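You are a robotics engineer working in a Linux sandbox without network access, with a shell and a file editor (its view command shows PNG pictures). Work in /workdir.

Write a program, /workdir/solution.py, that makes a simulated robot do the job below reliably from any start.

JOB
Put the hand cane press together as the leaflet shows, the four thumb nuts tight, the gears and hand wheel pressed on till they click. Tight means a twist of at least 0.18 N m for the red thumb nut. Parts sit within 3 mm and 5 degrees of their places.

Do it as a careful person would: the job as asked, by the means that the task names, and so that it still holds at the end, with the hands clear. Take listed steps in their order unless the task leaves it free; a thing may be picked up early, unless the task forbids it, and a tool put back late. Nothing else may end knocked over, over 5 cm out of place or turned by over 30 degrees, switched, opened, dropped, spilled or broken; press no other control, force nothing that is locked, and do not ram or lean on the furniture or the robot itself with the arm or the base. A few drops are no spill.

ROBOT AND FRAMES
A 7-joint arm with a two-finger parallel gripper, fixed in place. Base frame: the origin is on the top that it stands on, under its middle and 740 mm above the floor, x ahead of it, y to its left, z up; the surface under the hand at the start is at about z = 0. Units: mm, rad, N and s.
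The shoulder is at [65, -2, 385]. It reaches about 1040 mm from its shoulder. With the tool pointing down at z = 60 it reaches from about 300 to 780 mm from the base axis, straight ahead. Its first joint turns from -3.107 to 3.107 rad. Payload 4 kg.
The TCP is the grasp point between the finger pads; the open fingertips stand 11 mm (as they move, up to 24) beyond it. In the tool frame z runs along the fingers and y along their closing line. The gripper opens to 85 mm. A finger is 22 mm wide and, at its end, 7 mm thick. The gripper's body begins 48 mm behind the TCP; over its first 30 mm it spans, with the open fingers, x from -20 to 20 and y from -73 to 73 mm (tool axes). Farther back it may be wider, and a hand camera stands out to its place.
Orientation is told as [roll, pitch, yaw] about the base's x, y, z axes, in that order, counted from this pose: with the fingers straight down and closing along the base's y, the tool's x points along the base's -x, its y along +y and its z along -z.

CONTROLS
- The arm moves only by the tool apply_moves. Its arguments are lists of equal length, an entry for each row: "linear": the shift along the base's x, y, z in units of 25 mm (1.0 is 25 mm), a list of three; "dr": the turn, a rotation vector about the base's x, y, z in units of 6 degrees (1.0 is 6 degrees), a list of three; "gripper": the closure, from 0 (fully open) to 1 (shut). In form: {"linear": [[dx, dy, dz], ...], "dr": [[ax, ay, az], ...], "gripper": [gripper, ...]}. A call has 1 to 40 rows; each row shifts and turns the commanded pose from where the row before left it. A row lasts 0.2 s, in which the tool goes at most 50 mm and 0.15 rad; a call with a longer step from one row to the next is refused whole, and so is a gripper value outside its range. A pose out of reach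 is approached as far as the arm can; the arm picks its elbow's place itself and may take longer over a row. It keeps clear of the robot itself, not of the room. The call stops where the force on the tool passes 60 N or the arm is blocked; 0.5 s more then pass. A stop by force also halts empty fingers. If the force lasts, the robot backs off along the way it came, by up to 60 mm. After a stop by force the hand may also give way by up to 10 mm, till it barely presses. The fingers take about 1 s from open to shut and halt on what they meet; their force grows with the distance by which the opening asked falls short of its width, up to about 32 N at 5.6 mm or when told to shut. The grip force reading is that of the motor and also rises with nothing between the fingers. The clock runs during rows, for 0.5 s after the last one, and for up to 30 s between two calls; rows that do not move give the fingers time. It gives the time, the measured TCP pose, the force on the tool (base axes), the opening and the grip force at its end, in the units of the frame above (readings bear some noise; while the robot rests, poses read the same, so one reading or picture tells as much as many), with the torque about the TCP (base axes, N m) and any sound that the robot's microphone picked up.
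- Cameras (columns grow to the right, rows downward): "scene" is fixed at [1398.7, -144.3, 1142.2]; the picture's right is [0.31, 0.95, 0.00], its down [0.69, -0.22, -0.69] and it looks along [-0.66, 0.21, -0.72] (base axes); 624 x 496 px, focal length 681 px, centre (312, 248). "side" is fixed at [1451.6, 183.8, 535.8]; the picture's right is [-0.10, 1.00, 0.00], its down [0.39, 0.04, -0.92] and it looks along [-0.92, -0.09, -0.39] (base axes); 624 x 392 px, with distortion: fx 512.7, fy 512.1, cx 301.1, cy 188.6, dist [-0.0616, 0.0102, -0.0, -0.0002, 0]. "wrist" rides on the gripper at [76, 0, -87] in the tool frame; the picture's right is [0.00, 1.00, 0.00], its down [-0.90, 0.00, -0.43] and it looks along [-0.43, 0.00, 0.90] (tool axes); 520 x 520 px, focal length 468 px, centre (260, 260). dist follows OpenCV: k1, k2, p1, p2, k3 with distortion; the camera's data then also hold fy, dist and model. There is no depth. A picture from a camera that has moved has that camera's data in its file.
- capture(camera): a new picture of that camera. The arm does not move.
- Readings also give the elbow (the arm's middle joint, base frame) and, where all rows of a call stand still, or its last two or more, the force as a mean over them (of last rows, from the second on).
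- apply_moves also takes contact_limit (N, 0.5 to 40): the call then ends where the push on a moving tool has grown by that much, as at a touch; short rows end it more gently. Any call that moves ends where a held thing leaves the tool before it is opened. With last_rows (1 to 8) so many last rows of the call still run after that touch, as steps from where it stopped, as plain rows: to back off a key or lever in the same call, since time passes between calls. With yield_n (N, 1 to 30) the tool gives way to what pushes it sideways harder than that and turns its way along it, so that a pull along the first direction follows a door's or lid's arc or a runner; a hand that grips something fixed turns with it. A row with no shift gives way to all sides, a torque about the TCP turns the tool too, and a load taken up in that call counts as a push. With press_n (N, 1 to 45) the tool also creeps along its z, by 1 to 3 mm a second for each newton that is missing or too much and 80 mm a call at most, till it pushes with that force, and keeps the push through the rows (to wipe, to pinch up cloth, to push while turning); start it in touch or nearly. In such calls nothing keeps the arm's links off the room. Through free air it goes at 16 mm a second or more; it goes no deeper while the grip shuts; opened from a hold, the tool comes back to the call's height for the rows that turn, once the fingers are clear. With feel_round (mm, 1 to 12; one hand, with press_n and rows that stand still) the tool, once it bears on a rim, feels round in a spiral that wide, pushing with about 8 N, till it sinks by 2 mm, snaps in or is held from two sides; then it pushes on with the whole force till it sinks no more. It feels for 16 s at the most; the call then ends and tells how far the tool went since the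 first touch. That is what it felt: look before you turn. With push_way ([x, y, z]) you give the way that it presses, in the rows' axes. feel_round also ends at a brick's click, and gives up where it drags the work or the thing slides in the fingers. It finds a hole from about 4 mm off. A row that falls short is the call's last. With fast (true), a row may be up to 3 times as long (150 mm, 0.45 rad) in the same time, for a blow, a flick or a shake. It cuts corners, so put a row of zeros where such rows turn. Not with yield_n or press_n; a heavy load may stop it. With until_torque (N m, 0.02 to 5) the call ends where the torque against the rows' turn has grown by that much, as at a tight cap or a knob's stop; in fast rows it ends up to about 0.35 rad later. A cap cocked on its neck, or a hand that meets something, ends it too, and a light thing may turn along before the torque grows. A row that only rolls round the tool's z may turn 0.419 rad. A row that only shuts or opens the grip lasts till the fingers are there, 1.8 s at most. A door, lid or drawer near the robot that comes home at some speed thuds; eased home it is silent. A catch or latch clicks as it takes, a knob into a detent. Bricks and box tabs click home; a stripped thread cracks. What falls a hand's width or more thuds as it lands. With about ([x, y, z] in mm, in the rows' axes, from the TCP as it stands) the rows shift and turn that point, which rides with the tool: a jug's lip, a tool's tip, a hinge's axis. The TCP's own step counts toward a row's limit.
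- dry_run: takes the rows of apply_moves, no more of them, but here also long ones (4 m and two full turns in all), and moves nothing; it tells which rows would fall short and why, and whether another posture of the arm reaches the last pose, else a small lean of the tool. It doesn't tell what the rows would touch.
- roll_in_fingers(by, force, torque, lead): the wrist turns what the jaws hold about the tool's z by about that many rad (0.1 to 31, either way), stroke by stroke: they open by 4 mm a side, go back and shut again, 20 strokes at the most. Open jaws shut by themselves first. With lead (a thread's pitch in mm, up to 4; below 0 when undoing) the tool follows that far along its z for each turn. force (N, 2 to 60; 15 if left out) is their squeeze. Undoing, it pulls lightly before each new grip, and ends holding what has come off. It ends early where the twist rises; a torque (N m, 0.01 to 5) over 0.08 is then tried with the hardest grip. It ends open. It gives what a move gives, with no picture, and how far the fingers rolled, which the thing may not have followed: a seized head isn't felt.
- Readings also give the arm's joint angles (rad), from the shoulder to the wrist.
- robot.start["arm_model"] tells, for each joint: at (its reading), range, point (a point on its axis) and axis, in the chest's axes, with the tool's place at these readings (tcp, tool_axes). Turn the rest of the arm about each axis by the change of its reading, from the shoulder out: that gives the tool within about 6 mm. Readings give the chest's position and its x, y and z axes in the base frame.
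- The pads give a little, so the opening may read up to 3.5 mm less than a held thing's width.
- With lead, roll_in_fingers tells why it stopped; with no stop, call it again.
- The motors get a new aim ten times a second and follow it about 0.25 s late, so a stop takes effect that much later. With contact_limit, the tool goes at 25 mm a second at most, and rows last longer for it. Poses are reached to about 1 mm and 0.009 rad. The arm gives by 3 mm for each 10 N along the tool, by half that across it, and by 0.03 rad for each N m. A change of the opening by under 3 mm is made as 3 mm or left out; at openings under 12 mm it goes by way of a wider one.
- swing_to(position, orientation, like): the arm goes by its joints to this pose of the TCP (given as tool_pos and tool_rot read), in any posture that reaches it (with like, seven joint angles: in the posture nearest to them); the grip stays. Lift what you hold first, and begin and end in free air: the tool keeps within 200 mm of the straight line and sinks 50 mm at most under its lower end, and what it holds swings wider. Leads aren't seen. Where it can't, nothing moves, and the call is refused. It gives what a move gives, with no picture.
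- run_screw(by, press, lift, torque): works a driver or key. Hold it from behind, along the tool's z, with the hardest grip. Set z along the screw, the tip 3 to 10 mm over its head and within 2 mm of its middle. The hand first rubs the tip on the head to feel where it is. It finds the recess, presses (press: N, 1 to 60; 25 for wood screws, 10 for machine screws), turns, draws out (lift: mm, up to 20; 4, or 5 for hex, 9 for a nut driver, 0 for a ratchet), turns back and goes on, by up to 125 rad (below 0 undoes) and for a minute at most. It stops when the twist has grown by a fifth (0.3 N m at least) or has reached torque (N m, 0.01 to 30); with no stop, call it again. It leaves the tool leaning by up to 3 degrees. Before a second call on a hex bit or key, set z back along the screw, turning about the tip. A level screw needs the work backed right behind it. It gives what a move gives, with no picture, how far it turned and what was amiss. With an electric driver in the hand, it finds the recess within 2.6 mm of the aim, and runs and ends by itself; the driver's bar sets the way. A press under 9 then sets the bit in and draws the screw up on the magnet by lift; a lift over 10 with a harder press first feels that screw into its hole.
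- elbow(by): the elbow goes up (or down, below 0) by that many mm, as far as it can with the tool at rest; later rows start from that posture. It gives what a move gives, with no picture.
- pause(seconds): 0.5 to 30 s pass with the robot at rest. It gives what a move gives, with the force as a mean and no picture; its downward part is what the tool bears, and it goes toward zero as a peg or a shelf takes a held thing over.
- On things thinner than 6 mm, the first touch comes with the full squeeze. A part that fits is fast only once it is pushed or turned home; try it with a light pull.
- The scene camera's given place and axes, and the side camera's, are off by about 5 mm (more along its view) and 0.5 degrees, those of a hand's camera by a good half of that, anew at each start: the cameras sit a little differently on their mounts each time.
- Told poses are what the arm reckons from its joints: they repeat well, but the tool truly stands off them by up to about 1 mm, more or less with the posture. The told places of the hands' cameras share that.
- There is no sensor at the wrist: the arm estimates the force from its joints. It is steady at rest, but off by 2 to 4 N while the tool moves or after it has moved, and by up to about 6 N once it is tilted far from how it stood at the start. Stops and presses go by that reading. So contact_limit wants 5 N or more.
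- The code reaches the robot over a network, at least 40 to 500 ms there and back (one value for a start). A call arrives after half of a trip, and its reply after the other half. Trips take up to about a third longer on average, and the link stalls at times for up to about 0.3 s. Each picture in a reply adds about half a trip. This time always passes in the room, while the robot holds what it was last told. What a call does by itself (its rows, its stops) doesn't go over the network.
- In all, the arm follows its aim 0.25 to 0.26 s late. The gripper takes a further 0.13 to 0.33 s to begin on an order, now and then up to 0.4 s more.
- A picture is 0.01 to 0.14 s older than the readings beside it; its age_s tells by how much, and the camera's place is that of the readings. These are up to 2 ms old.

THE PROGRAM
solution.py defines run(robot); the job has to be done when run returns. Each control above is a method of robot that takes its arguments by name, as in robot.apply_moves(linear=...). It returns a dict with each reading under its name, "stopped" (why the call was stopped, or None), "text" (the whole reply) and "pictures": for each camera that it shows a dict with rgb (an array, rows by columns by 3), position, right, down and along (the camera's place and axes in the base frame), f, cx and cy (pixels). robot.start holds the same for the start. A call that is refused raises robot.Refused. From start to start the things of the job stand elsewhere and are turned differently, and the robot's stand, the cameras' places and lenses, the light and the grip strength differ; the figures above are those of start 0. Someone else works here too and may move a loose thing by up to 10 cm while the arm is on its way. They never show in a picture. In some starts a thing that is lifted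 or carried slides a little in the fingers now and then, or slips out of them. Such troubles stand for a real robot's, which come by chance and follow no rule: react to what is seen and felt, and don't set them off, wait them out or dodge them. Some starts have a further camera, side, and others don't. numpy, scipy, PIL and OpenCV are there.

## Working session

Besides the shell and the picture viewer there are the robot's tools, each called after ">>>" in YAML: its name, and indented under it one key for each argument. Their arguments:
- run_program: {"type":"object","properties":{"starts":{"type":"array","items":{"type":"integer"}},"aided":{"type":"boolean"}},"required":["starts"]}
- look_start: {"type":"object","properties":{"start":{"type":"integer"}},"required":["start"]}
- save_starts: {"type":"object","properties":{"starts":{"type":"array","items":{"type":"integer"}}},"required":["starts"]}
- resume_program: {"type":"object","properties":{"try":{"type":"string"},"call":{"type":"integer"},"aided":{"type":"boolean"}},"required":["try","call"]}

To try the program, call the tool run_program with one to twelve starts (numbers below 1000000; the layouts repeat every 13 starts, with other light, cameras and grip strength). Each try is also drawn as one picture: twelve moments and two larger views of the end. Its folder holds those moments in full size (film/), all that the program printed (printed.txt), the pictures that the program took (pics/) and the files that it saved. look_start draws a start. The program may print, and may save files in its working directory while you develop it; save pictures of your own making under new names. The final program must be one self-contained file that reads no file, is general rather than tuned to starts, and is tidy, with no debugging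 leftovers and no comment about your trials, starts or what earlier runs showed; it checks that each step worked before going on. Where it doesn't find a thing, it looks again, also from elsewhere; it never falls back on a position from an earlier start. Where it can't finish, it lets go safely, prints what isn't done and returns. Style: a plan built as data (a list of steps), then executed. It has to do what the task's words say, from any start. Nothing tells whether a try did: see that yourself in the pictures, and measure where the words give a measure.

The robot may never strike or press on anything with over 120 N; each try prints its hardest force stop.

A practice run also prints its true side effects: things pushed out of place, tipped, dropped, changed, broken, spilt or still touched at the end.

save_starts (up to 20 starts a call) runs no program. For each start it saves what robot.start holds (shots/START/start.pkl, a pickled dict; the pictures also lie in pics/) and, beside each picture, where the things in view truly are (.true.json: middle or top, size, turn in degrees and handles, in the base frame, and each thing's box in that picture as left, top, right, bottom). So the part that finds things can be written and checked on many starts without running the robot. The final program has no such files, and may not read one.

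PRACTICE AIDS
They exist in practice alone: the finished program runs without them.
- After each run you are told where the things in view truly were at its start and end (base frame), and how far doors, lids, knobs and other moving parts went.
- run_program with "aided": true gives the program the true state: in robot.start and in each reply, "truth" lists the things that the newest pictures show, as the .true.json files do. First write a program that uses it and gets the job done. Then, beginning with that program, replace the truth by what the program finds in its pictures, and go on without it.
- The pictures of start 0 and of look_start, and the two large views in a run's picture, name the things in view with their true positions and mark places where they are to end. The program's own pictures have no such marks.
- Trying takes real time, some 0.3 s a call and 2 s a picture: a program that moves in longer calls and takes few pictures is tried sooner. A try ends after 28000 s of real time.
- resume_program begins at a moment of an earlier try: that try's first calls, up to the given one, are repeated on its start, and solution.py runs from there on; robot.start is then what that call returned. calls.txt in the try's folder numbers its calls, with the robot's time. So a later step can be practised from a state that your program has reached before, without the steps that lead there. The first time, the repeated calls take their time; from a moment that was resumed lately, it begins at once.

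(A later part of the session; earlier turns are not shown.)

View /workdir/v/a.png

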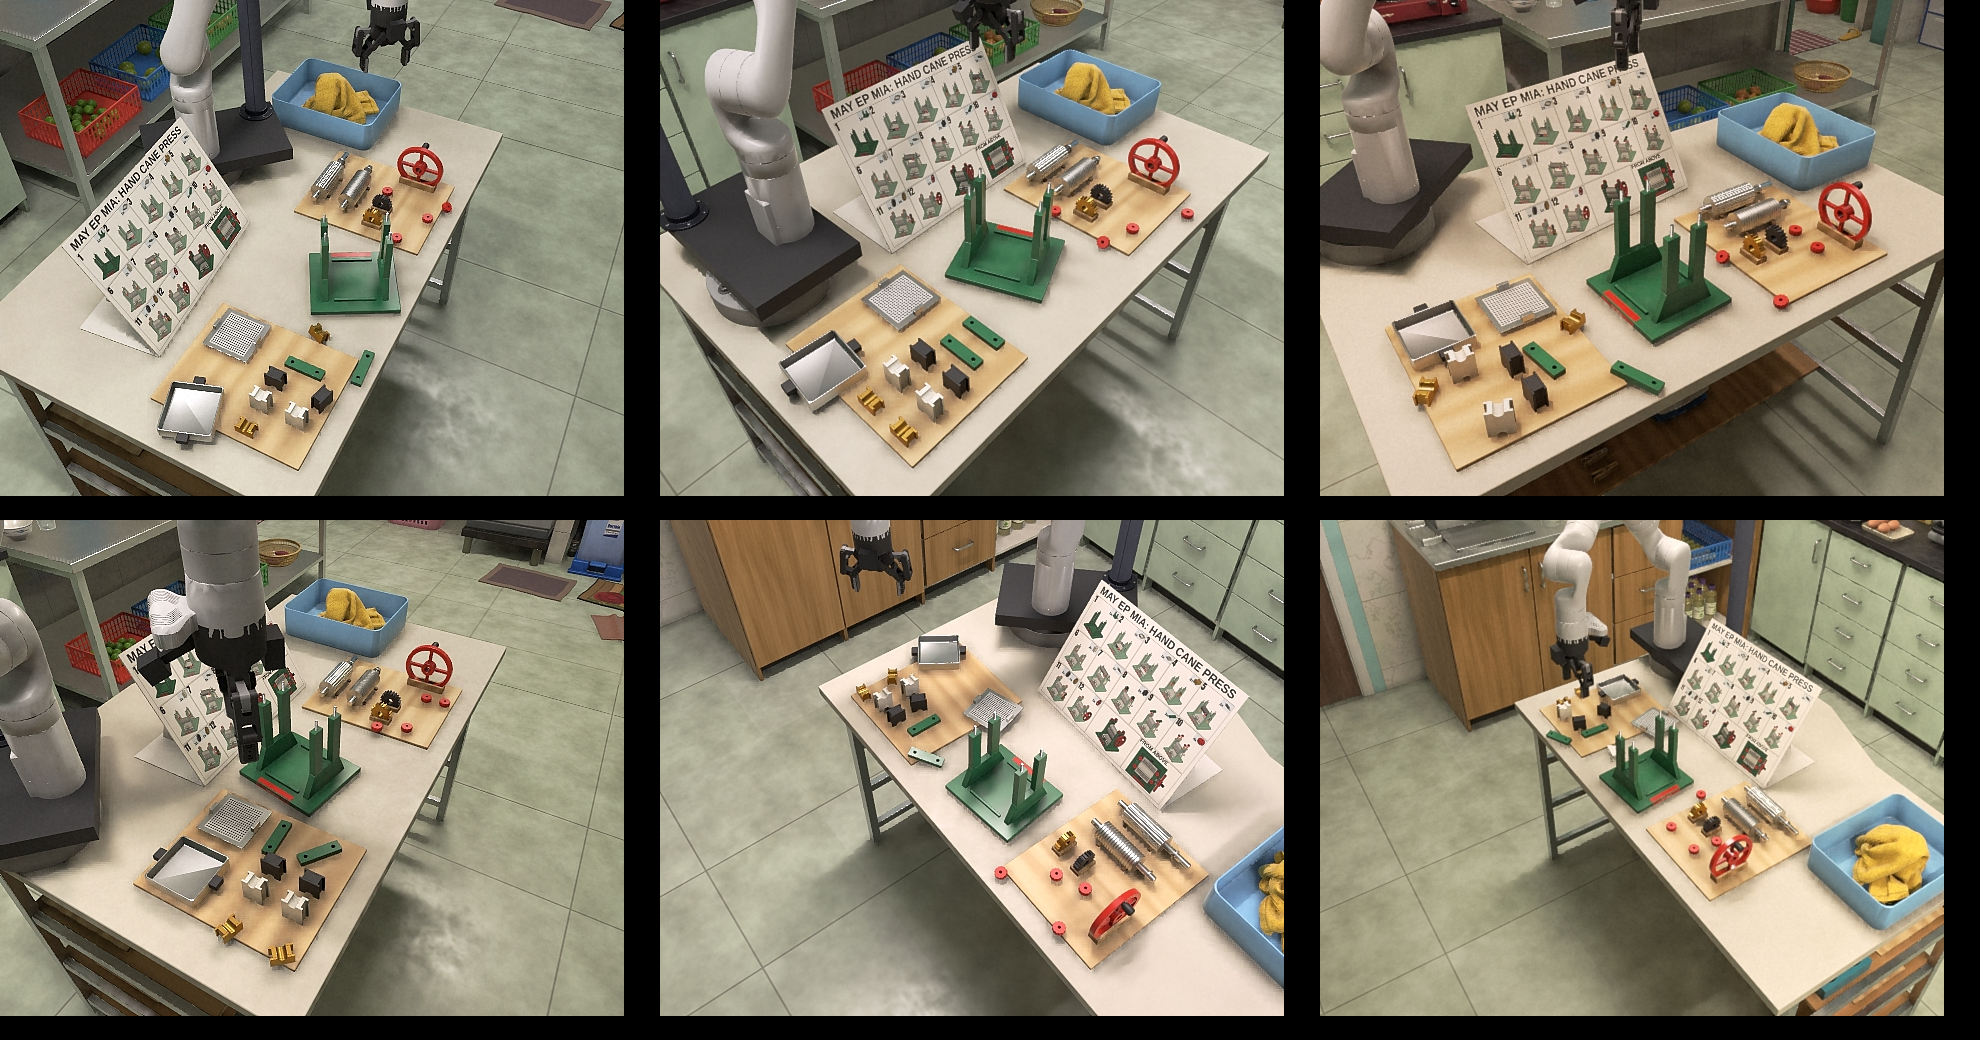

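View /workdir/v/b.png

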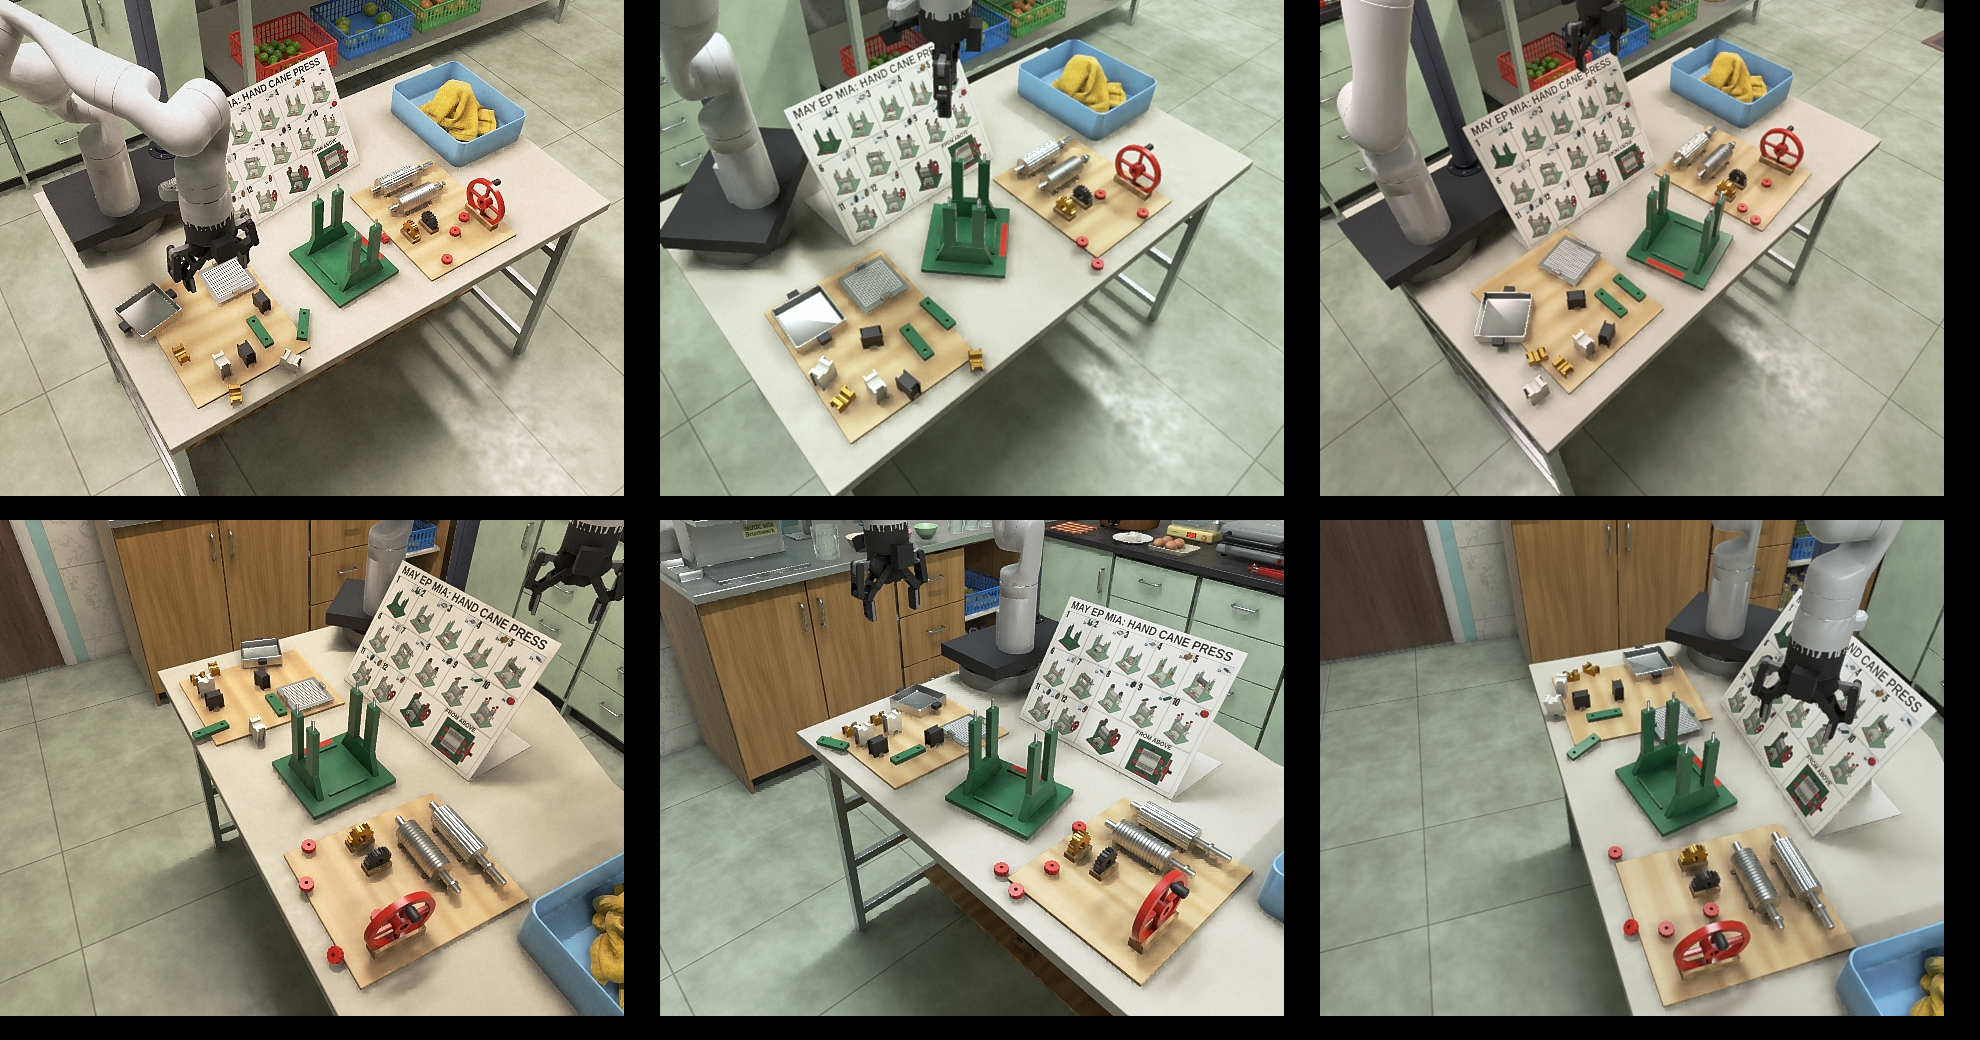

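```bash
cd /workdir; python3 -c "
import json,pickle,numpy as np
for i in [0,1,2,3,4,5,6,7,8,9,10,12]:
    d=pickle.load(open(f'shots/{i}/start.pkl','rb'))
    print('== start',i,d['tool_pos'],d['tool_rot'],d['joint angles'],list(d['pictures']), d['chest position'], d['chest axes'][0])
    print('   wrist f',d['pictures']['wrist']['f'], d['pictures']['wrist']['rgb'].shape, d['pictures']['wrist'].get('dist'), 'scene', d['pictures']['scene']['position'], d['pictures']['scene'].get('dist'))
    for t in json.load(open(f'shots/{i}/pics/000_scene.true.json'))['things']:
        c=t['centre']
        print('   %-24s'%t['name'],c,t['size'],t['yaw'],t['tilt'],t['foot_top_z'],'r=%.0f'%np.hypot(c[0],c[1]), {k:v for k,v in t.items() if k not in ('name','centre','size','yaw','tilt','foot_top_z','box')})
" | cut -c1-230
```

```text
== start 0 [189.8, 410.4, 338.9] [0.002, 0.0, 0.0] [1.185, 0.356, -0.105, 1.648, 0.04, 1.14, 1.841] ['scene', 'wrist', 'side'] [0.0, 0.1, 384.6] [1.0, -0.0002, 0.0]
   wrist f 467.8 (520, 520, 3) None scene [1398.7 -144.3 1142.2] None
   green cane press frame   [498.0, 237.0, 95.0] [190.0, 170.0, 190.0] -107.0 0 [0.0, 190.0] r=552 {}
   steel juice pan          [708.0, -159.0, 20.0] [102.0, 136.0, 24.0] 64.0 0 [8.0, 32.0] r=726 {}
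   pulp sieve               [561.0, -38.0, 19.0] [102.0, 104.0, 21.0] 135.0 0 [8.0, 29.0] r=562 {}
   bronze bearing           [771.0, -71.0, 18.0] [22.0, 38.0, 20.0] 135.0 0 [8.0, 28.0] r=774 {}
   white spacer bearing     [732.0, -32.0, 31.0] [22.0, 38.0, 46.0] 135.0 0 [8.0, 54.0] r=733 {}
   black pressure bearing   [693.0, 7.0, 27.0] [22.0, 38.0, 37.0] 135.0 0 [8.0, 45.0] r=693 {}
   green yoke               [680.0, 69.0, 14.0] [22.0, 80.0, 11.0] 135.0 0 [8.0, 19.0] r=683 {}
   bronze bearing           [609.0, 122.0, 14.0] [22.0, 38.0, 20.0] -69.0 24 [0.0, 27.0] r=621 {}
   white spacer bearing     [785.0, 21.0, 31.0] [22.0, 38.0, 46.0] 135.0 0 [8.0, 54.0] r=785 {}
   black pressure bearing   [763.0, 77.0, 27.0] [22.0, 38.0, 37.0] 30.0 0 [8.0, 45.0] r=767 {}
   green yoke               [710.0, 180.0, 6.0] [22.0, 80.0, 11.0] -131.0 0 [0.0, 11.0] r=732 {}
   grooved short roller     [228.0, 345.0, 30.0] [44.0, 44.0, 172.0] -136.0 90 [8.0, 52.0] r=414 {}
   fluted long roller       [167.0, 299.0, 30.0] [44.0, 44.0, 193.0] -134.0 90 [8.0, 52.0] r=342 {}
   red thumb nut            [255.0, 417.0, 16.0] [26.0, 26.0, 15.0] -111.0 0 [8.0, 23.0] r=489 {}
   red thumb nut            [410.0, 376.0, 16.0] [26.0, 26.0, 15.0] -24.0 0 [8.0, 23.0] r=556 {}
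   red thumb nut            [347.0, 534.0, 11.0] [26.0, 26.0, 15.0] 180.0 44 [-6.0, 29.0] r=637 {}
== start 1 [546.1, -58.1, 290.1] [0.0, 0.0, 0.0] [0.428, 0.654, 0.92, 1.557, -0.546, 1.204, -2.55] ['scene', 'wrist', 'side'] [0.1, -0.1, 384.9] [1.0, -0.0002, 0.0]
   wrist f 467.8 (520, 520, 3) None scene [-283.1 -796.7  806.1] None
   green cane press frame   [338.0, -288.0, 95.0] [190.0, 170.0, 190.0] 112.0 0 [0.0, 190.0] r=444 {}
   steel juice pan          [-60.0, -244.0, 20.0] [102.0, 136.0, 24.0] -95.0 0 [8.0, 32.0] r=251 {}
   pulp sieve               [127.0, -220.0, 19.0] [102.0, 104.0, 21.0] 0.0 0 [8.0, 29.0] r=254 {}
   bronze bearing           [-45.0, -345.0, 18.0] [22.0, 38.0, 20.0] 0.0 0 [8.0, 28.0] r=348 {}
   white spacer bearing     [10.0, -345.0, 31.0] [22.0, 38.0, 46.0] 0.0 0 [8.0, 54.0] r=345 {}
   black pressure bearing   [65.0, -345.0, 27.0] [22.0, 38.0, 37.0] 0.0 0 [8.0, 45.0] r=351 {}
   green yoke               [118.0, -380.0, 14.0] [22.0, 80.0, 11.0] 0.0 0 [8.0, 19.0] r=398 {}
   bronze bearing           [-45.0, -420.0, 18.0] [22.0, 38.0, 20.0] 0.0 0 [8.0, 28.0] r=422 {}
   white spacer bearing     [10.0, -420.0, 31.0] [22.0, 38.0, 46.0] 0.0 0 [8.0, 54.0] r=420 {}
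   black pressure bearing   [65.0, -420.0, 27.0] [22.0, 38.0, 37.0] 0.0 0 [8.0, 45.0] r=425 {}
   green yoke               [172.0, -380.0, 14.0] [22.0, 80.0, 11.0] 0.0 0 [8.0, 19.0] r=417 {}
   grooved short roller     [629.0, -243.0, 30.0] [44.0, 44.0, 172.0] 90.0 90 [8.0, 52.0] r=674 {}
   fluted long roller       [638.0, -168.0, 30.0] [44.0, 44.0, 193.0] 92.0 90 [8.0, 52.0] r=660 {}
   red thumb nut            [502.0, -401.0, 12.0] [26.0, 26.0, 15.0] 61.0 49 [-7.0, 30.0] r=642 {}
   red thumb nut            [570.0, -424.0, 16.0] [26.0, 26.0, 15.0] -1.0 0 [8.0, 23.0] r=710 {}
   red thumb nut            [697.0, -479.0, 8.0] [26.0, 26.0, 15.0] -121.0 0 [0.0, 15.0] r=846 {}
== start 2 [474.8, 168.7, 329.1] [0.0, 0.0, 0.0] [-0.106, 0.508, -0.749, 1.593, 0.365, 1.185, 2.423] ['scene', 'wrist', 'side'] [0.1, 0.1, 384.7] [1.0, 0.0, 0.0]
   wrist f 467.8 (520, 520, 3) None scene [ 701.4 -920.1  696.5] None
   green cane press frame   [577.0, -86.0, 95.0] [190.0, 170.0, 190.0] -42.0 0 [0.0, 190.0] r=583 {}
   steel juice pan          [255.0, -269.0, 20.0] [102.0, 136.0, 24.0] 45.0 0 [8.0, 32.0] r=371 {}
   pulp sieve               [351.0, -172.0, 19.0] [102.0, 104.0, 21.0] 45.0 0 [8.0, 29.0] r=391 {}
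   bronze bearing           [294.0, -379.0, 18.0] [22.0, 38.0, 20.0] 7.0 0 [8.0, 28.0] r=480 {}
   white spacer bearing     [330.0, -331.0, 31.0] [22.0, 38.0, 46.0] 129.0 0 [8.0, 54.0] r=467 {}
   black pressure bearing   [396.0, -304.0, 27.0] [22.0, 38.0, 37.0] 45.0 0 [8.0, 45.0] r=499 {}
   green yoke               [437.0, -284.0, 14.0] [22.0, 80.0, 11.0] 55.0 0 [8.0, 19.0] r=521 {}
   bronze bearing           [458.0, -198.0, 18.0] [22.0, 38.0, 20.0] -25.0 0 [8.0, 28.0] r=499 {}
   white spacer bearing     [420.0, -413.0, 31.0] [22.0, 38.0, 46.0] 113.0 0 [8.0, 54.0] r=589 {}
   black pressure bearing   [449.0, -357.0, 27.0] [22.0, 38.0, 37.0] 45.0 0 [8.0, 45.0] r=574 {}
   green yoke               [581.0, -289.0, 11.0] [22.0, 80.0, 11.0] -107.0 11 [0.0, 21.0] r=649 {}
   grooved short roller     [734.0, 161.0, 30.0] [44.0, 44.0, 172.0] 134.0 90 [8.0, 52.0] r=751 {}
   fluted long roller       [688.0, 222.0, 30.0] [44.0, 44.0, 193.0] 137.0 90 [8.0, 52.0] r=723 {}
   red thumb nut            [849.0, 86.0, 16.0] [26.0, 26.0, 15.0] -102.0 0 [8.0, 23.0] r=853 {}
   red thumb nut            [809.0, 137.0, 16.0] [26.0, 26.0, 15.0] 107.0 0 [8.0, 23.0] r=821 {}
   red thumb nut            [785.0, -76.0, 9.0] [26.0, 26.0, 15.0] -54.0 16 [-2.0, 20.0] r=789 {}
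== start 3 [362.3, -283.2, 370.5] [0.0, 0.0, 0.0] [-0.627, 0.284, 0.171, 1.641, -0.051, 1.22, -2.334] ['scene', 'wrist', 'side'] [0.0, -0.2, 384.7] [1.0, 0.0004, 0.0]
   wrist f 467.8 (520, 520, 3) None scene [ 309.4 -765.2  758.8] None
   green cane press frame   [506.0, 0.0, 95.0] [190.0, 170.0, 190.0] -56.0 0 [0.0, 190.0] r=506 {}
   steel juice pan          [255.0, -198.0, 20.0] [102.0, 136.0, 24.0] 45.0 0 [8.0, 32.0] r=323 {}
   pulp sieve               [351.0, -101.0, 19.0] [102.0, 104.0, 21.0] 45.0 0 [8.0, 29.0] r=365 {}
   bronze bearing           [303.0, -324.0, 18.0] [22.0, 38.0, 20.0] -60.0 0 [8.0, 28.0] r=444 {}
   white spacer bearing     [357.0, -272.0, 31.0] [22.0, 38.0, 46.0] 45.0 0 [8.0, 54.0] r=449 {}
   black pressure bearing   [396.0, -233.0, 27.0] [22.0, 38.0, 37.0] 45.0 0 [8.0, 45.0] r=459 {}
   green yoke               [418.0, -165.0, 14.0] [22.0, 80.0, 11.0] 139.0 0 [8.0, 19.0] r=449 {}
   bronze bearing           [372.0, -389.0, 18.0] [22.0, 38.0, 20.0] -94.0 0 [8.0, 28.0] r=538 {}
   white spacer bearing     [410.0, -325.0, 31.0] [22.0, 38.0, 46.0] 45.0 0 [8.0, 54.0] r=523 {}
   black pressure bearing   [449.0, -286.0, 27.0] [22.0, 38.0, 37.0] 45.0 0 [8.0, 45.0] r=532 {}
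   green yoke               [482.0, -219.0, 14.0] [22.0, 80.0, 11.0] 98.0 0 [8.0, 19.0] r=529 {}
   grooved short roller     [734.0, 232.0, 30.0] [44.0, 44.0, 172.0] 134.0 90 [8.0, 52.0] r=770 {}
   fluted long roller       [688.0, 293.0, 30.0] [44.0, 44.0, 193.0] 136.0 90 [8.0, 52.0] r=748 {}
   red thumb nut            [900.0, 127.0, 16.0] [26.0, 26.0, 15.0] -29.0 0 [8.0, 23.0] r=909 {}
   red thumb nut            [774.0, 64.0, 16.0] [26.0, 26.0, 15.0] -145.0 0 [8.0, 23.0] r=777 {}
   red thumb nut            [710.0, 85.0, 16.0] [26.0, 26.0, 15.0] -46.0 0 [8.0, 23.0] r=715 {}
== start 4 [286.4, -365.1, 284.0] [0.0, 0.0, 0.0] [-0.941, 0.414, 0.108, 1.756, -0.052, 0.976, -2.072] ['scene', 'wrist', 'side'] [0.0, 0.2, 384.9] [1.0, 0.0, 0.0]
   wrist f 467.8 (520, 520, 3) None scene [1424.8   -9.3 1217. ] None
   green cane press frame   [578.0, -54.0, 95.0] [190.0, 170.0, 190.0] -129.0 0 [0.0, 190.0] r=581 {}
   steel juice pan          [187.0, -261.0, 20.0] [102.0, 136.0, 24.0] 10.0 0 [8.0, 32.0] r=321 {}
   pulp sieve               [357.0, -104.0, 19.0] [102.0, 104.0, 21.0] 151.0 0 [8.0, 29.0] r=372 {}
   bronze bearing           [284.0, -359.0, 18.0] [22.0, 38.0, 20.0] 99.0 0 [8.0, 28.0] r=458 {}
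   white spacer bearing     [322.0, -308.0, 31.0] [22.0, 38.0, 46.0] 45.0 0 [8.0, 54.0] r=446 {}
   black pressure bearing   [368.0, -279.0, 27.0] [22.0, 38.0, 37.0] -159.0 0 [8.0, 45.0] r=462 {}
   green yoke               [423.0, -256.0, 14.0] [22.0, 80.0, 11.0] 45.0 0 [8.0, 19.0] r=494 {}
   bronze bearing           [346.0, -416.0, 18.0] [22.0, 38.0, 20.0] 128.0 0 [8.0, 28.0] r=541 {}
   white spacer bearing     [375.0, -361.0, 31.0] [22.0, 38.0, 46.0] 45.0 0 [8.0, 54.0] r=521 {}
   black pressure bearing   [414.0, -322.0, 27.0] [22.0, 38.0, 37.0] 45.0 0 [8.0, 45.0] r=524 {}
   green yoke               [513.0, -235.0, 12.0] [22.0, 80.0, 11.0] 169.0 10 [0.0, 25.0] r=564 {}
   grooved short roller     [699.0, 197.0, 30.0] [44.0, 44.0, 172.0] 134.0 90 [8.0, 52.0] r=726 {}
   fluted long roller       [653.0, 257.0, 30.0] [44.0, 44.0, 193.0] 136.0 90 [8.0, 52.0] r=702 {}
   red thumb nut            [775.0, -37.0, 9.0] [26.0, 26.0, 15.0] -34.0 16 [-2.0, 20.0] r=776 {}
   red thumb nut            [767.0, 70.0, 16.0] [26.0, 26.0, 15.0] 45.0 0 [8.0, 23.0] r=770 {}
   red thumb nut            [791.0, 127.0, 16.0] [26.0, 26.0, 15.0] 28.0 0 [8.0, 23.0] r=801 {}
== start 5 [531.3, 266.5, 271.6] [0.0, 0.0, 0.0] [0.302, 0.698, -0.38, 1.347, 0.265, 1.147, 2.431] ['scene', 'wrist', 'side'] [-0.0, 0.0, 384.8] [1.0, 0.0, 0.0]
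   wrist f 467.8 (520, 520, 3) None scene [1167.2 1514.1 1249.4] None
   green cane press frame   [416.0, 415.0, 95.0] [190.0, 170.0, 190.0] -175.0 0 [0.0, 190.0] r=588 {}
   steel juice pan          [270.0, 40.0, 20.0] [102.0, 136.0, 24.0] 90.0 0 [8.0, 32.0] r=273 {}
   pulp sieve               [264.0, 229.0, 19.0] [102.0, 104.0, 21.0] 105.0 0 [8.0, 29.0] r=349 {}
   bronze bearing           [376.0, -12.0, 18.0] [22.0, 38.0, 20.0] 179.0 0 [8.0, 28.0] r=376 {}
   white spacer bearing     [426.0, 279.0, 11.0] [22.0, 38.0, 46.0] -7.0 90 [0.0, 22.0] r=509 {}
   black pressure bearing   [367.0, 115.0, 27.0] [22.0, 38.0, 37.0] -159.0 0 [8.0, 45.0] r=385 {}
   green yoke               [430.0, 168.0, 14.0] [22.0, 80.0, 11.0] 90.0 0 [8.0, 19.0] r=462 {}
   bronze bearing           [443.0, 4.0, 18.0] [22.0, 38.0, 20.0] 92.0 0 [8.0, 28.0] r=443 {}
   white spacer bearing     [470.0, 60.0, 31.0] [22.0, 38.0, 46.0] 90.0 0 [8.0, 54.0] r=474 {}
   black pressure bearing   [458.0, 128.0, 27.0] [22.0, 38.0, 37.0] 69.0 0 [8.0, 45.0] r=476 {}
   green yoke               [530.0, 137.0, 11.0] [22.0, 80.0, 11.0] 23.0 12 [0.0, 21.0] r=547 {}
   grooved short roller     [305.0, 683.0, 30.0] [44.0, 44.0, 172.0] 179.0 90 [8.0, 52.0] r=748 {}
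   fluted long roller       [230.0, 694.0, 30.0] [44.0, 44.0, 193.0] -179.0 90 [8.0, 52.0] r=731 {}
   red thumb nut            [401.0, 697.0, 16.0] [26.0, 26.0, 15.0] -13.0 0 [8.0, 23.0] r=804 {}
   red thumb nut            [329.0, 541.0, 8.0] [26.0, 26.0, 15.0] -41.0 0 [0.0, 15.0] r=633 {}
   red thumb nut            [464.0, 598.0, 16.0] [26.0, 26.0, 15.0] -172.0 0 [8.0, 23.0] r=757 {}
== start 6 [550.2, 17.6, 347.7] [0.001, 0.0, 0.0] [-0.565, 0.747, -1.159, 1.396, 0.681, 1.429, 2.559] ['scene', 'wrist', 'side'] [-0.0, -0.0, 384.9] [1.0, 0.0, 0.0]
   wrist f 467.8 (520, 520, 3) None scene [1206.7 -227.6 1197.8] None
   green cane press frame   [417.0, 373.0, 95.0] [190.0, 170.0, 190.0] -176.0 0 [0.0, 190.0] r=559 {}
   steel juice pan          [314.0, -57.0, 20.0] [102.0, 136.0, 24.0] 12.0 0 [8.0, 32.0] r=319 {}
   pulp sieve               [320.0, 127.0, 19.0] [102.0, 104.0, 21.0] 90.0 0 [8.0, 29.0] r=344 {}
   bronze bearing           [445.0, -45.0, 18.0] [22.0, 38.0, 20.0] 90.0 0 [8.0, 28.0] r=447 {}
   white spacer bearing     [583.0, 129.0, 27.0] [22.0, 38.0, 46.0] -61.0 13 [0.0, 55.0] r=597 {}
   black pressure bearing   [424.0, 155.0, 27.0] [22.0, 38.0, 37.0] -86.0 0 [8.0, 45.0] r=451 {}
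   green yoke               [480.0, 118.0, 14.0] [22.0, 80.0, 11.0] 90.0 0 [8.0, 19.0] r=494 {}
   bronze bearing           [580.0, 5.0, 15.0] [22.0, 38.0, 20.0] 69.0 13 [0.0, 29.0] r=580 {}
   white spacer bearing     [520.0, 10.0, 31.0] [22.0, 38.0, 46.0] 90.0 0 [8.0, 54.0] r=520 {}
   black pressure bearing   [520.0, 65.0, 27.0] [22.0, 38.0, 37.0] 90.0 0 [8.0, 45.0] r=524 {}
   green yoke               [512.0, 204.0, 11.0] [22.0, 80.0, 11.0] 52.0 10 [0.0, 22.0] r=551 {}
   grooved short roller     [355.0, 633.0, 30.0] [44.0, 44.0, 172.0] 179.0 90 [8.0, 52.0] r=726 {}
   fluted long roller       [280.0, 644.0, 30.0] [44.0, 44.0, 193.0] -178.0 90 [8.0, 52.0] r=702 {}
   red thumb nut            [541.0, 572.0, 16.0] [26.0, 26.0, 15.0] -28.0 0 [8.0, 23.0] r=787 {}
   red thumb nut            [462.0, 692.0, 16.0] [26.0, 26.0, 15.0] -97.0 0 [8.0, 23.0] r=832 {}
   red thumb nut            [486.0, 643.0, 16.0] [26.0, 26.0, 15.0] -42.0 0 [8.0, 23.0] r=806 {}
== start 7 [459.3, -25.8, 371.6] [0.0, -0.002, 0.0] [-0.918, 0.67, -1.459, 1.651, 0.674, 1.438, 2.525] ['scene', 'wrist', 'side'] [-0.1, -0.2, 384.8] [1.0, 0.0004, 0.0]
   wrist f 467.8 (520, 520, 3) None scene [ 547.5 -772.1  864.9] None
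   green cane press frame   [490.0, -9.0, 95.0] [190.0, 170.0, 190.0] 89.0 0 [0.0, 190.0] r=490 {}
   steel juice pan          [215.0, -236.0, 20.0] [102.0, 136.0, 24.0] 43.0 0 [8.0, 32.0] r=319 {}
   pulp sieve               [316.0, -143.0, 19.0] [102.0, 104.0, 21.0] 43.0 0 [8.0, 29.0] r=347 {}
   bronze bearing           [527.0, -298.0, 15.0] [22.0, 38.0, 20.0] 14.0 15 [0.0, 31.0] r=605 {}
   white spacer bearing     [272.0, -351.0, 31.0] [22.0, 38.0, 46.0] -25.0 0 [8.0, 54.0] r=444 {}
   black pressure bearing   [339.0, -272.0, 27.0] [22.0, 38.0, 37.0] -74.0 0 [8.0, 45.0] r=435 {}
   green yoke               [418.0, -267.0, 14.0] [22.0, 80.0, 11.0] 43.0 0 [8.0, 19.0] r=496 {}
   bronze bearing           [311.0, -388.0, 18.0] [22.0, 38.0, 20.0] -32.0 0 [8.0, 28.0] r=497 {}
   white spacer bearing     [365.0, -370.0, 31.0] [22.0, 38.0, 46.0] 43.0 0 [8.0, 54.0] r=520 {}
   black pressure bearing   [417.0, -360.0, 27.0] [22.0, 38.0, 37.0] -127.0 0 [8.0, 45.0] r=551 {}
   green yoke               [448.0, -203.0, 14.0] [22.0, 80.0, 11.0] -132.0 0 [8.0, 19.0] r=492 {}
   grooved short roller     [699.0, 197.0, 30.0] [44.0, 44.0, 172.0] 134.0 90 [8.0, 52.0] r=726 {}
   fluted long roller       [653.0, 257.0, 30.0] [44.0, 44.0, 193.0] 136.0 90 [8.0, 52.0] r=702 {}
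   red thumb nut            [868.0, 89.0, 16.0] [26.0, 26.0, 15.0] 113.0 0 [8.0, 23.0] r=873 {}
   red thumb nut            [779.0, 140.0, 16.0] [26.0, 26.0, 15.0] -16.0 0 [8.0, 23.0] r=791 {}
   red thumb nut            [759.0, -58.0, 8.0] [26.0, 26.0, 15.0] 116.0 0 [0.0, 15.0] r=761 {}
== start 8 [121.9, 443.5, 331.3] [0.0, 0.0, -0.002] [1.346, 0.401, -0.119, 1.606, 0.052, 1.138, 1.663] ['scene', 'wrist', 'side'] [-0.0, 0.0, 385.0] [1.0, 0.0, 0.0]
   wrist f 467.8 (520, 520, 3) None scene [ 845.3 -180.1  878. ] None
   green cane press frame   [421.0, 399.0, 95.0] [190.0, 170.0, 190.0] 15.0 0 [0.0, 190.0] r=580 {}
   steel juice pan          [298.0, 4.0, 20.0] [102.0, 136.0, 24.0] -136.0 0 [8.0, 32.0] r=298 {}
   pulp sieve               [276.0, 194.0, 19.0] [102.0, 104.0, 21.0] 14.0 0 [8.0, 29.0] r=337 {}
   bronze bearing           [412.0, -3.0, 18.0] [22.0, 38.0, 20.0] 161.0 0 [8.0, 28.0] r=412 {}
   white spacer bearing     [468.0, -47.0, 23.0] [22.0, 38.0, 46.0] 177.0 0 [0.0, 46.0] r=470 {}
   black pressure bearing   [373.0, 130.0, 27.0] [22.0, 38.0, 37.0] 142.0 0 [8.0, 45.0] r=395 {}
   green yoke               [422.0, 181.0, 14.0] [22.0, 80.0, 11.0] 90.0 0 [8.0, 19.0] r=459 {}
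   bronze bearing           [463.0, 18.0, 18.0] [22.0, 38.0, 20.0] 90.0 0 [8.0, 28.0] r=463 {}
   white spacer bearing     [462.0, 73.0, 31.0] [22.0, 38.0, 46.0] 90.0 0 [8.0, 54.0] r=468 {}
   black pressure bearing   [475.0, 120.0, 27.0] [22.0, 38.0, 37.0] -154.0 0 [8.0, 45.0] r=490 {}
   green yoke               [422.0, 235.0, 14.0] [22.0, 80.0, 11.0] 90.0 0 [8.0, 19.0] r=483 {}
   grooved short roller     [304.0, 673.0, 30.0] [44.0, 44.0, 172.0] -175.0 90 [8.0, 52.0] r=738 {}
   fluted long roller       [228.0, 675.0, 30.0] [44.0, 44.0, 193.0] -173.0 90 [8.0, 52.0] r=712 {}
   red thumb nut            [452.0, 589.0, 16.0] [26.0, 26.0, 15.0] 96.0 0 [8.0, 23.0] r=742 {}
   red thumb nut            [498.0, 579.0, 16.0] [26.0, 26.0, 15.0] -11.0 0 [8.0, 23.0] r=764 {}
   red thumb nut            [399.0, 561.0, 16.0] [26.0, 26.0, 15.0] 134.0 0 [8.0, 23.0] r=688 {}
== start 9 [400.7, 362.2, 325.5] [0.0, 0.0, 0.0] [0.728, 0.517, -0.138, 1.438, 0.073, 1.19, 2.267] ['scene', 'wrist', 'side'] [0.0, -0.0, 384.7] [1.0, 0.0, 0.0]
   wrist f 467.8 (520, 520, 3) None scene [1279.6  198.9  736.7] None
   green cane press frame   [578.0, 24.0, 95.0] [190.0, 170.0, 190.0] -41.0 0 [0.0, 190.0] r=578 {}
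   steel juice pan          [228.0, -271.0, 19.0] [102.0, 136.0, 24.0] 117.0 6 [-2.0, 40.0] r=354 {}
   pulp sieve               [355.0, -109.0, 19.0] [102.0, 104.0, 21.0] 46.0 0 [8.0, 29.0] r=371 {}
   bronze bearing           [332.0, -354.0, 18.0] [22.0, 38.0, 20.0] 129.0 0 [8.0, 28.0] r=485 {}
   white spacer bearing     [522.0, -161.0, 27.0] [22.0, 38.0, 46.0] 138.0 16 [0.0, 55.0] r=546 {}
   black pressure bearing   [347.0, -219.0, 27.0] [22.0, 38.0, 37.0] -35.0 0 [8.0, 45.0] r=410 {}
   green yoke               [413.0, -160.0, 14.0] [22.0, 80.0, 11.0] 135.0 0 [8.0, 19.0] r=443 {}
   bronze bearing           [379.0, -372.0, 18.0] [22.0, 38.0, 20.0] 46.0 0 [8.0, 28.0] r=531 {}
   white spacer bearing     [417.0, -333.0, 31.0] [22.0, 38.0, 46.0] 46.0 0 [8.0, 54.0] r=534 {}
   black pressure bearing   [455.0, -293.0, 27.0] [22.0, 38.0, 37.0] 46.0 0 [8.0, 45.0] r=541 {}
   green yoke               [540.0, -263.0, 14.0] [22.0, 80.0, 11.0] -129.0 0 [8.0, 19.0] r=601 {}
   grooved short roller     [734.0, 232.0, 30.0] [44.0, 44.0, 172.0] 134.0 90 [8.0, 52.0] r=770 {}
   fluted long roller       [688.0, 292.0, 30.0] [44.0, 44.0, 193.0] 136.0 90 [8.0, 52.0] r=747 {}
   red thumb nut            [773.0, 36.0, 16.0] [26.0, 26.0, 15.0] 171.0 0 [8.0, 23.0] r=774 {}
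   red thumb nut            [846.0, 56.0, 16.0] [26.0, 26.0, 15.0] -115.0 0 [8.0, 23.0] r=848 {}
   red thumb nut            [944.0, 134.0, 11.0] [26.0, 26.0, 15.0] -70.0 44 [-5.0, 28.0] r=953 {}
== start 10 [167.4, -434.9, 335.5] [-0.003, 0.0, 0.002] [-1.29, 0.389, 0.058, 1.604, -0.023, 1.145, -1.787] ['scene', 'wrist', 'side'] [0.2, -0.1, 384.9] [1.0, -0.0002, 0.0]
   wrist f 467.8 (520, 520, 3) None scene [ 999.2 -973.6  684.5] None
   green cane press frame   [410.0, -361.0, 95.0] [190.0, 170.0, 190.0] -169.0 0 [0.0, 190.0] r=546 {}
   steel juice pan          [-1.0, -276.0, 20.0] [102.0, 136.0, 24.0] -79.0 0 [8.0, 32.0] r=276 {}
   pulp sieve               [177.0, -270.0, 19.0] [102.0, 104.0, 21.0] 0.0 0 [8.0, 29.0] r=323 {}
   bronze bearing           [5.0, -395.0, 18.0] [22.0, 38.0, 20.0] 0.0 0 [8.0, 28.0] r=395 {}
   white spacer bearing     [60.0, -395.0, 31.0] [22.0, 38.0, 46.0] 0.0 0 [8.0, 54.0] r=400 {}
   black pressure bearing   [164.0, -355.0, 27.0] [22.0, 38.0, 37.0] -178.0 0 [8.0, 45.0] r=391 {}
   green yoke               [168.0, -430.0, 14.0] [22.0, 80.0, 11.0] 0.0 0 [8.0, 19.0] r=462 {}
   bronze bearing           [5.0, -470.0, 18.0] [22.0, 38.0, 20.0] 0.0 0 [8.0, 28.0] r=470 {}
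   white spacer bearing     [60.0, -470.0, 31.0] [22.0, 38.0, 46.0] 0.0 0 [8.0, 54.0] r=474 {}
   black pressure bearing   [115.0, -470.0, 27.0] [22.0, 38.0, 37.0] 0.0 0 [8.0, 45.0] r=484 {}
   green yoke               [18.0, -528.0, 11.0] [22.0, 80.0, 11.0] 110.0 13 [0.0, 21.0] r=528 {}
   grooved short roller     [683.0, -305.0, 30.0] [44.0, 44.0, 172.0] 89.0 90 [8.0, 52.0] r=748 {}
   fluted long roller       [693.0, -230.0, 30.0] [44.0, 44.0, 193.0] 91.0 90 [8.0, 52.0] r=730 {}
   red thumb nut            [566.0, -341.0, 16.0] [26.0, 26.0, 15.0] 89.0 0 [8.0, 23.0] r=661 {}
   red thumb nut            [542.0, -511.0, 8.0] [26.0, 26.0, 15.0] -97.0 0 [0.0, 15.0] r=745 {}
   red thumb nut            [593.0, -526.0, 9.0] [26.0, 26.0, 15.0] -16.0 15 [-2.0, 20.0] r=793 {}
== start 12 [543.6, 281.4, 277.4] [0.0, 0.0, 0.0] [0.321, 0.733, -0.391, 1.262, 0.276, 1.199, 2.421] ['scene', 'wrist', 'side'] [0.1, 0.0, 385.0] [1.0, 0.0004, 0.0]
   wrist f 467.8 (520, 520, 3) None scene [1213.9  364.   804.4] None
   green cane press frame   [510.0, 82.0, 95.0] [190.0, 170.0, 190.0] -123.0 0 [0.0, 190.0] r=517 {}
   steel juice pan          [168.0, -152.0, 20.0] [102.0, 136.0, 24.0] -42.0 0 [8.0, 32.0] r=227 {}
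   pulp sieve               [332.0, -6.0, 19.0] [102.0, 104.0, 21.0] 51.0 0 [8.0, 29.0] r=332 {}
   bronze bearing           [254.0, -265.0, 18.0] [22.0, 38.0, 20.0] -7.0 0 [8.0, 28.0] r=367 {}
   white spacer bearing     [426.0, -256.0, 28.0] [22.0, 38.0, 46.0] -165.0 14 [0.0, 55.0] r=497 {}
   black pressure bearing   [308.0, -159.0, 27.0] [22.0, 38.0, 37.0] -49.0 0 [8.0, 45.0] r=347 {}
   green yoke               [388.0, -150.0, 14.0] [22.0, 80.0, 11.0] 45.0 0 [8.0, 19.0] r=416 {}
   bronze bearing           [301.0, -293.0, 18.0] [22.0, 38.0, 20.0] 45.0 0 [8.0, 28.0] r=420 {}
   white spacer bearing     [359.0, -281.0, 31.0] [22.0, 38.0, 46.0] 116.0 0 [8.0, 54.0] r=456 {}
   black pressure bearing   [378.0, -216.0, 27.0] [22.0, 38.0, 37.0] 45.0 0 [8.0, 45.0] r=435 {}
   green yoke               [497.0, -137.0, 11.0] [22.0, 80.0, 11.0] 74.0 11 [0.0, 22.0] r=516 {}
   grooved short roller     [663.0, 303.0, 30.0] [44.0, 44.0, 172.0] 134.0 90 [8.0, 52.0] r=729 {}
   fluted long roller       [618.0, 363.0, 30.0] [44.0, 44.0, 193.0] 137.0 90 [8.0, 52.0] r=717 {}
   red thumb nut            [707.0, 58.0, 8.0] [26.0, 26.0, 15.0] 77.0 0 [0.0, 15.0] r=709 {}
   red thumb nut            [738.0, 253.0, 16.0] [26.0, 26.0, 15.0] -100.0 0 [8.0, 23.0] r=780 {}
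   red thumb nut            [822.0, 154.0, 11.0] [26.0, 26.0, 15.0] 154.0 44 [-5.0, 27.0] r=836 {}
```

>>> look_start:
  start: 1

```text
clock: 0.0
tool_pos: [546.1, -58.1, 290.1]
tool_rot: [0.0, 0.0, 0.0]
ft_force: [0.0, 0.0, 0.0]
ft_torque: [0.0, 0.0, 0.0]
finger_gap: 85.3
finger_force: 0.0
joint angles: [0.428, 0.654, 0.92, 1.557, -0.546, 1.204, -2.55]
elbow: [300.0, 101.1, 715.1]
chest position: [0.1, -0.1, 384.9]
chest axes: [[1.0, -0.0002, 0.0], [0.0002, 1.0, 0.0], [0.0, 0.0, 1.0]]
pictures: runs/002_start1/pics/000_scene.png, runs/002_start1/pics/000_wrist.png, runs/002_start1/pics/000_side.png
```

```bash
cd /workdir; python3 -c "
import cv2,numpy as np
ims=[cv2.imread(f'shots/{i}/pics/000_wrist.png') for i in [0,1,2,3,4,5,6,7,8,9,10,12]]
cv2.imwrite('v/a.png',np.vstack([np.hstack(ims[0:4]),np.hstack(ims[4:8]),np.hstack(ims[8:12])]))
"
```

```text
(no output)
```

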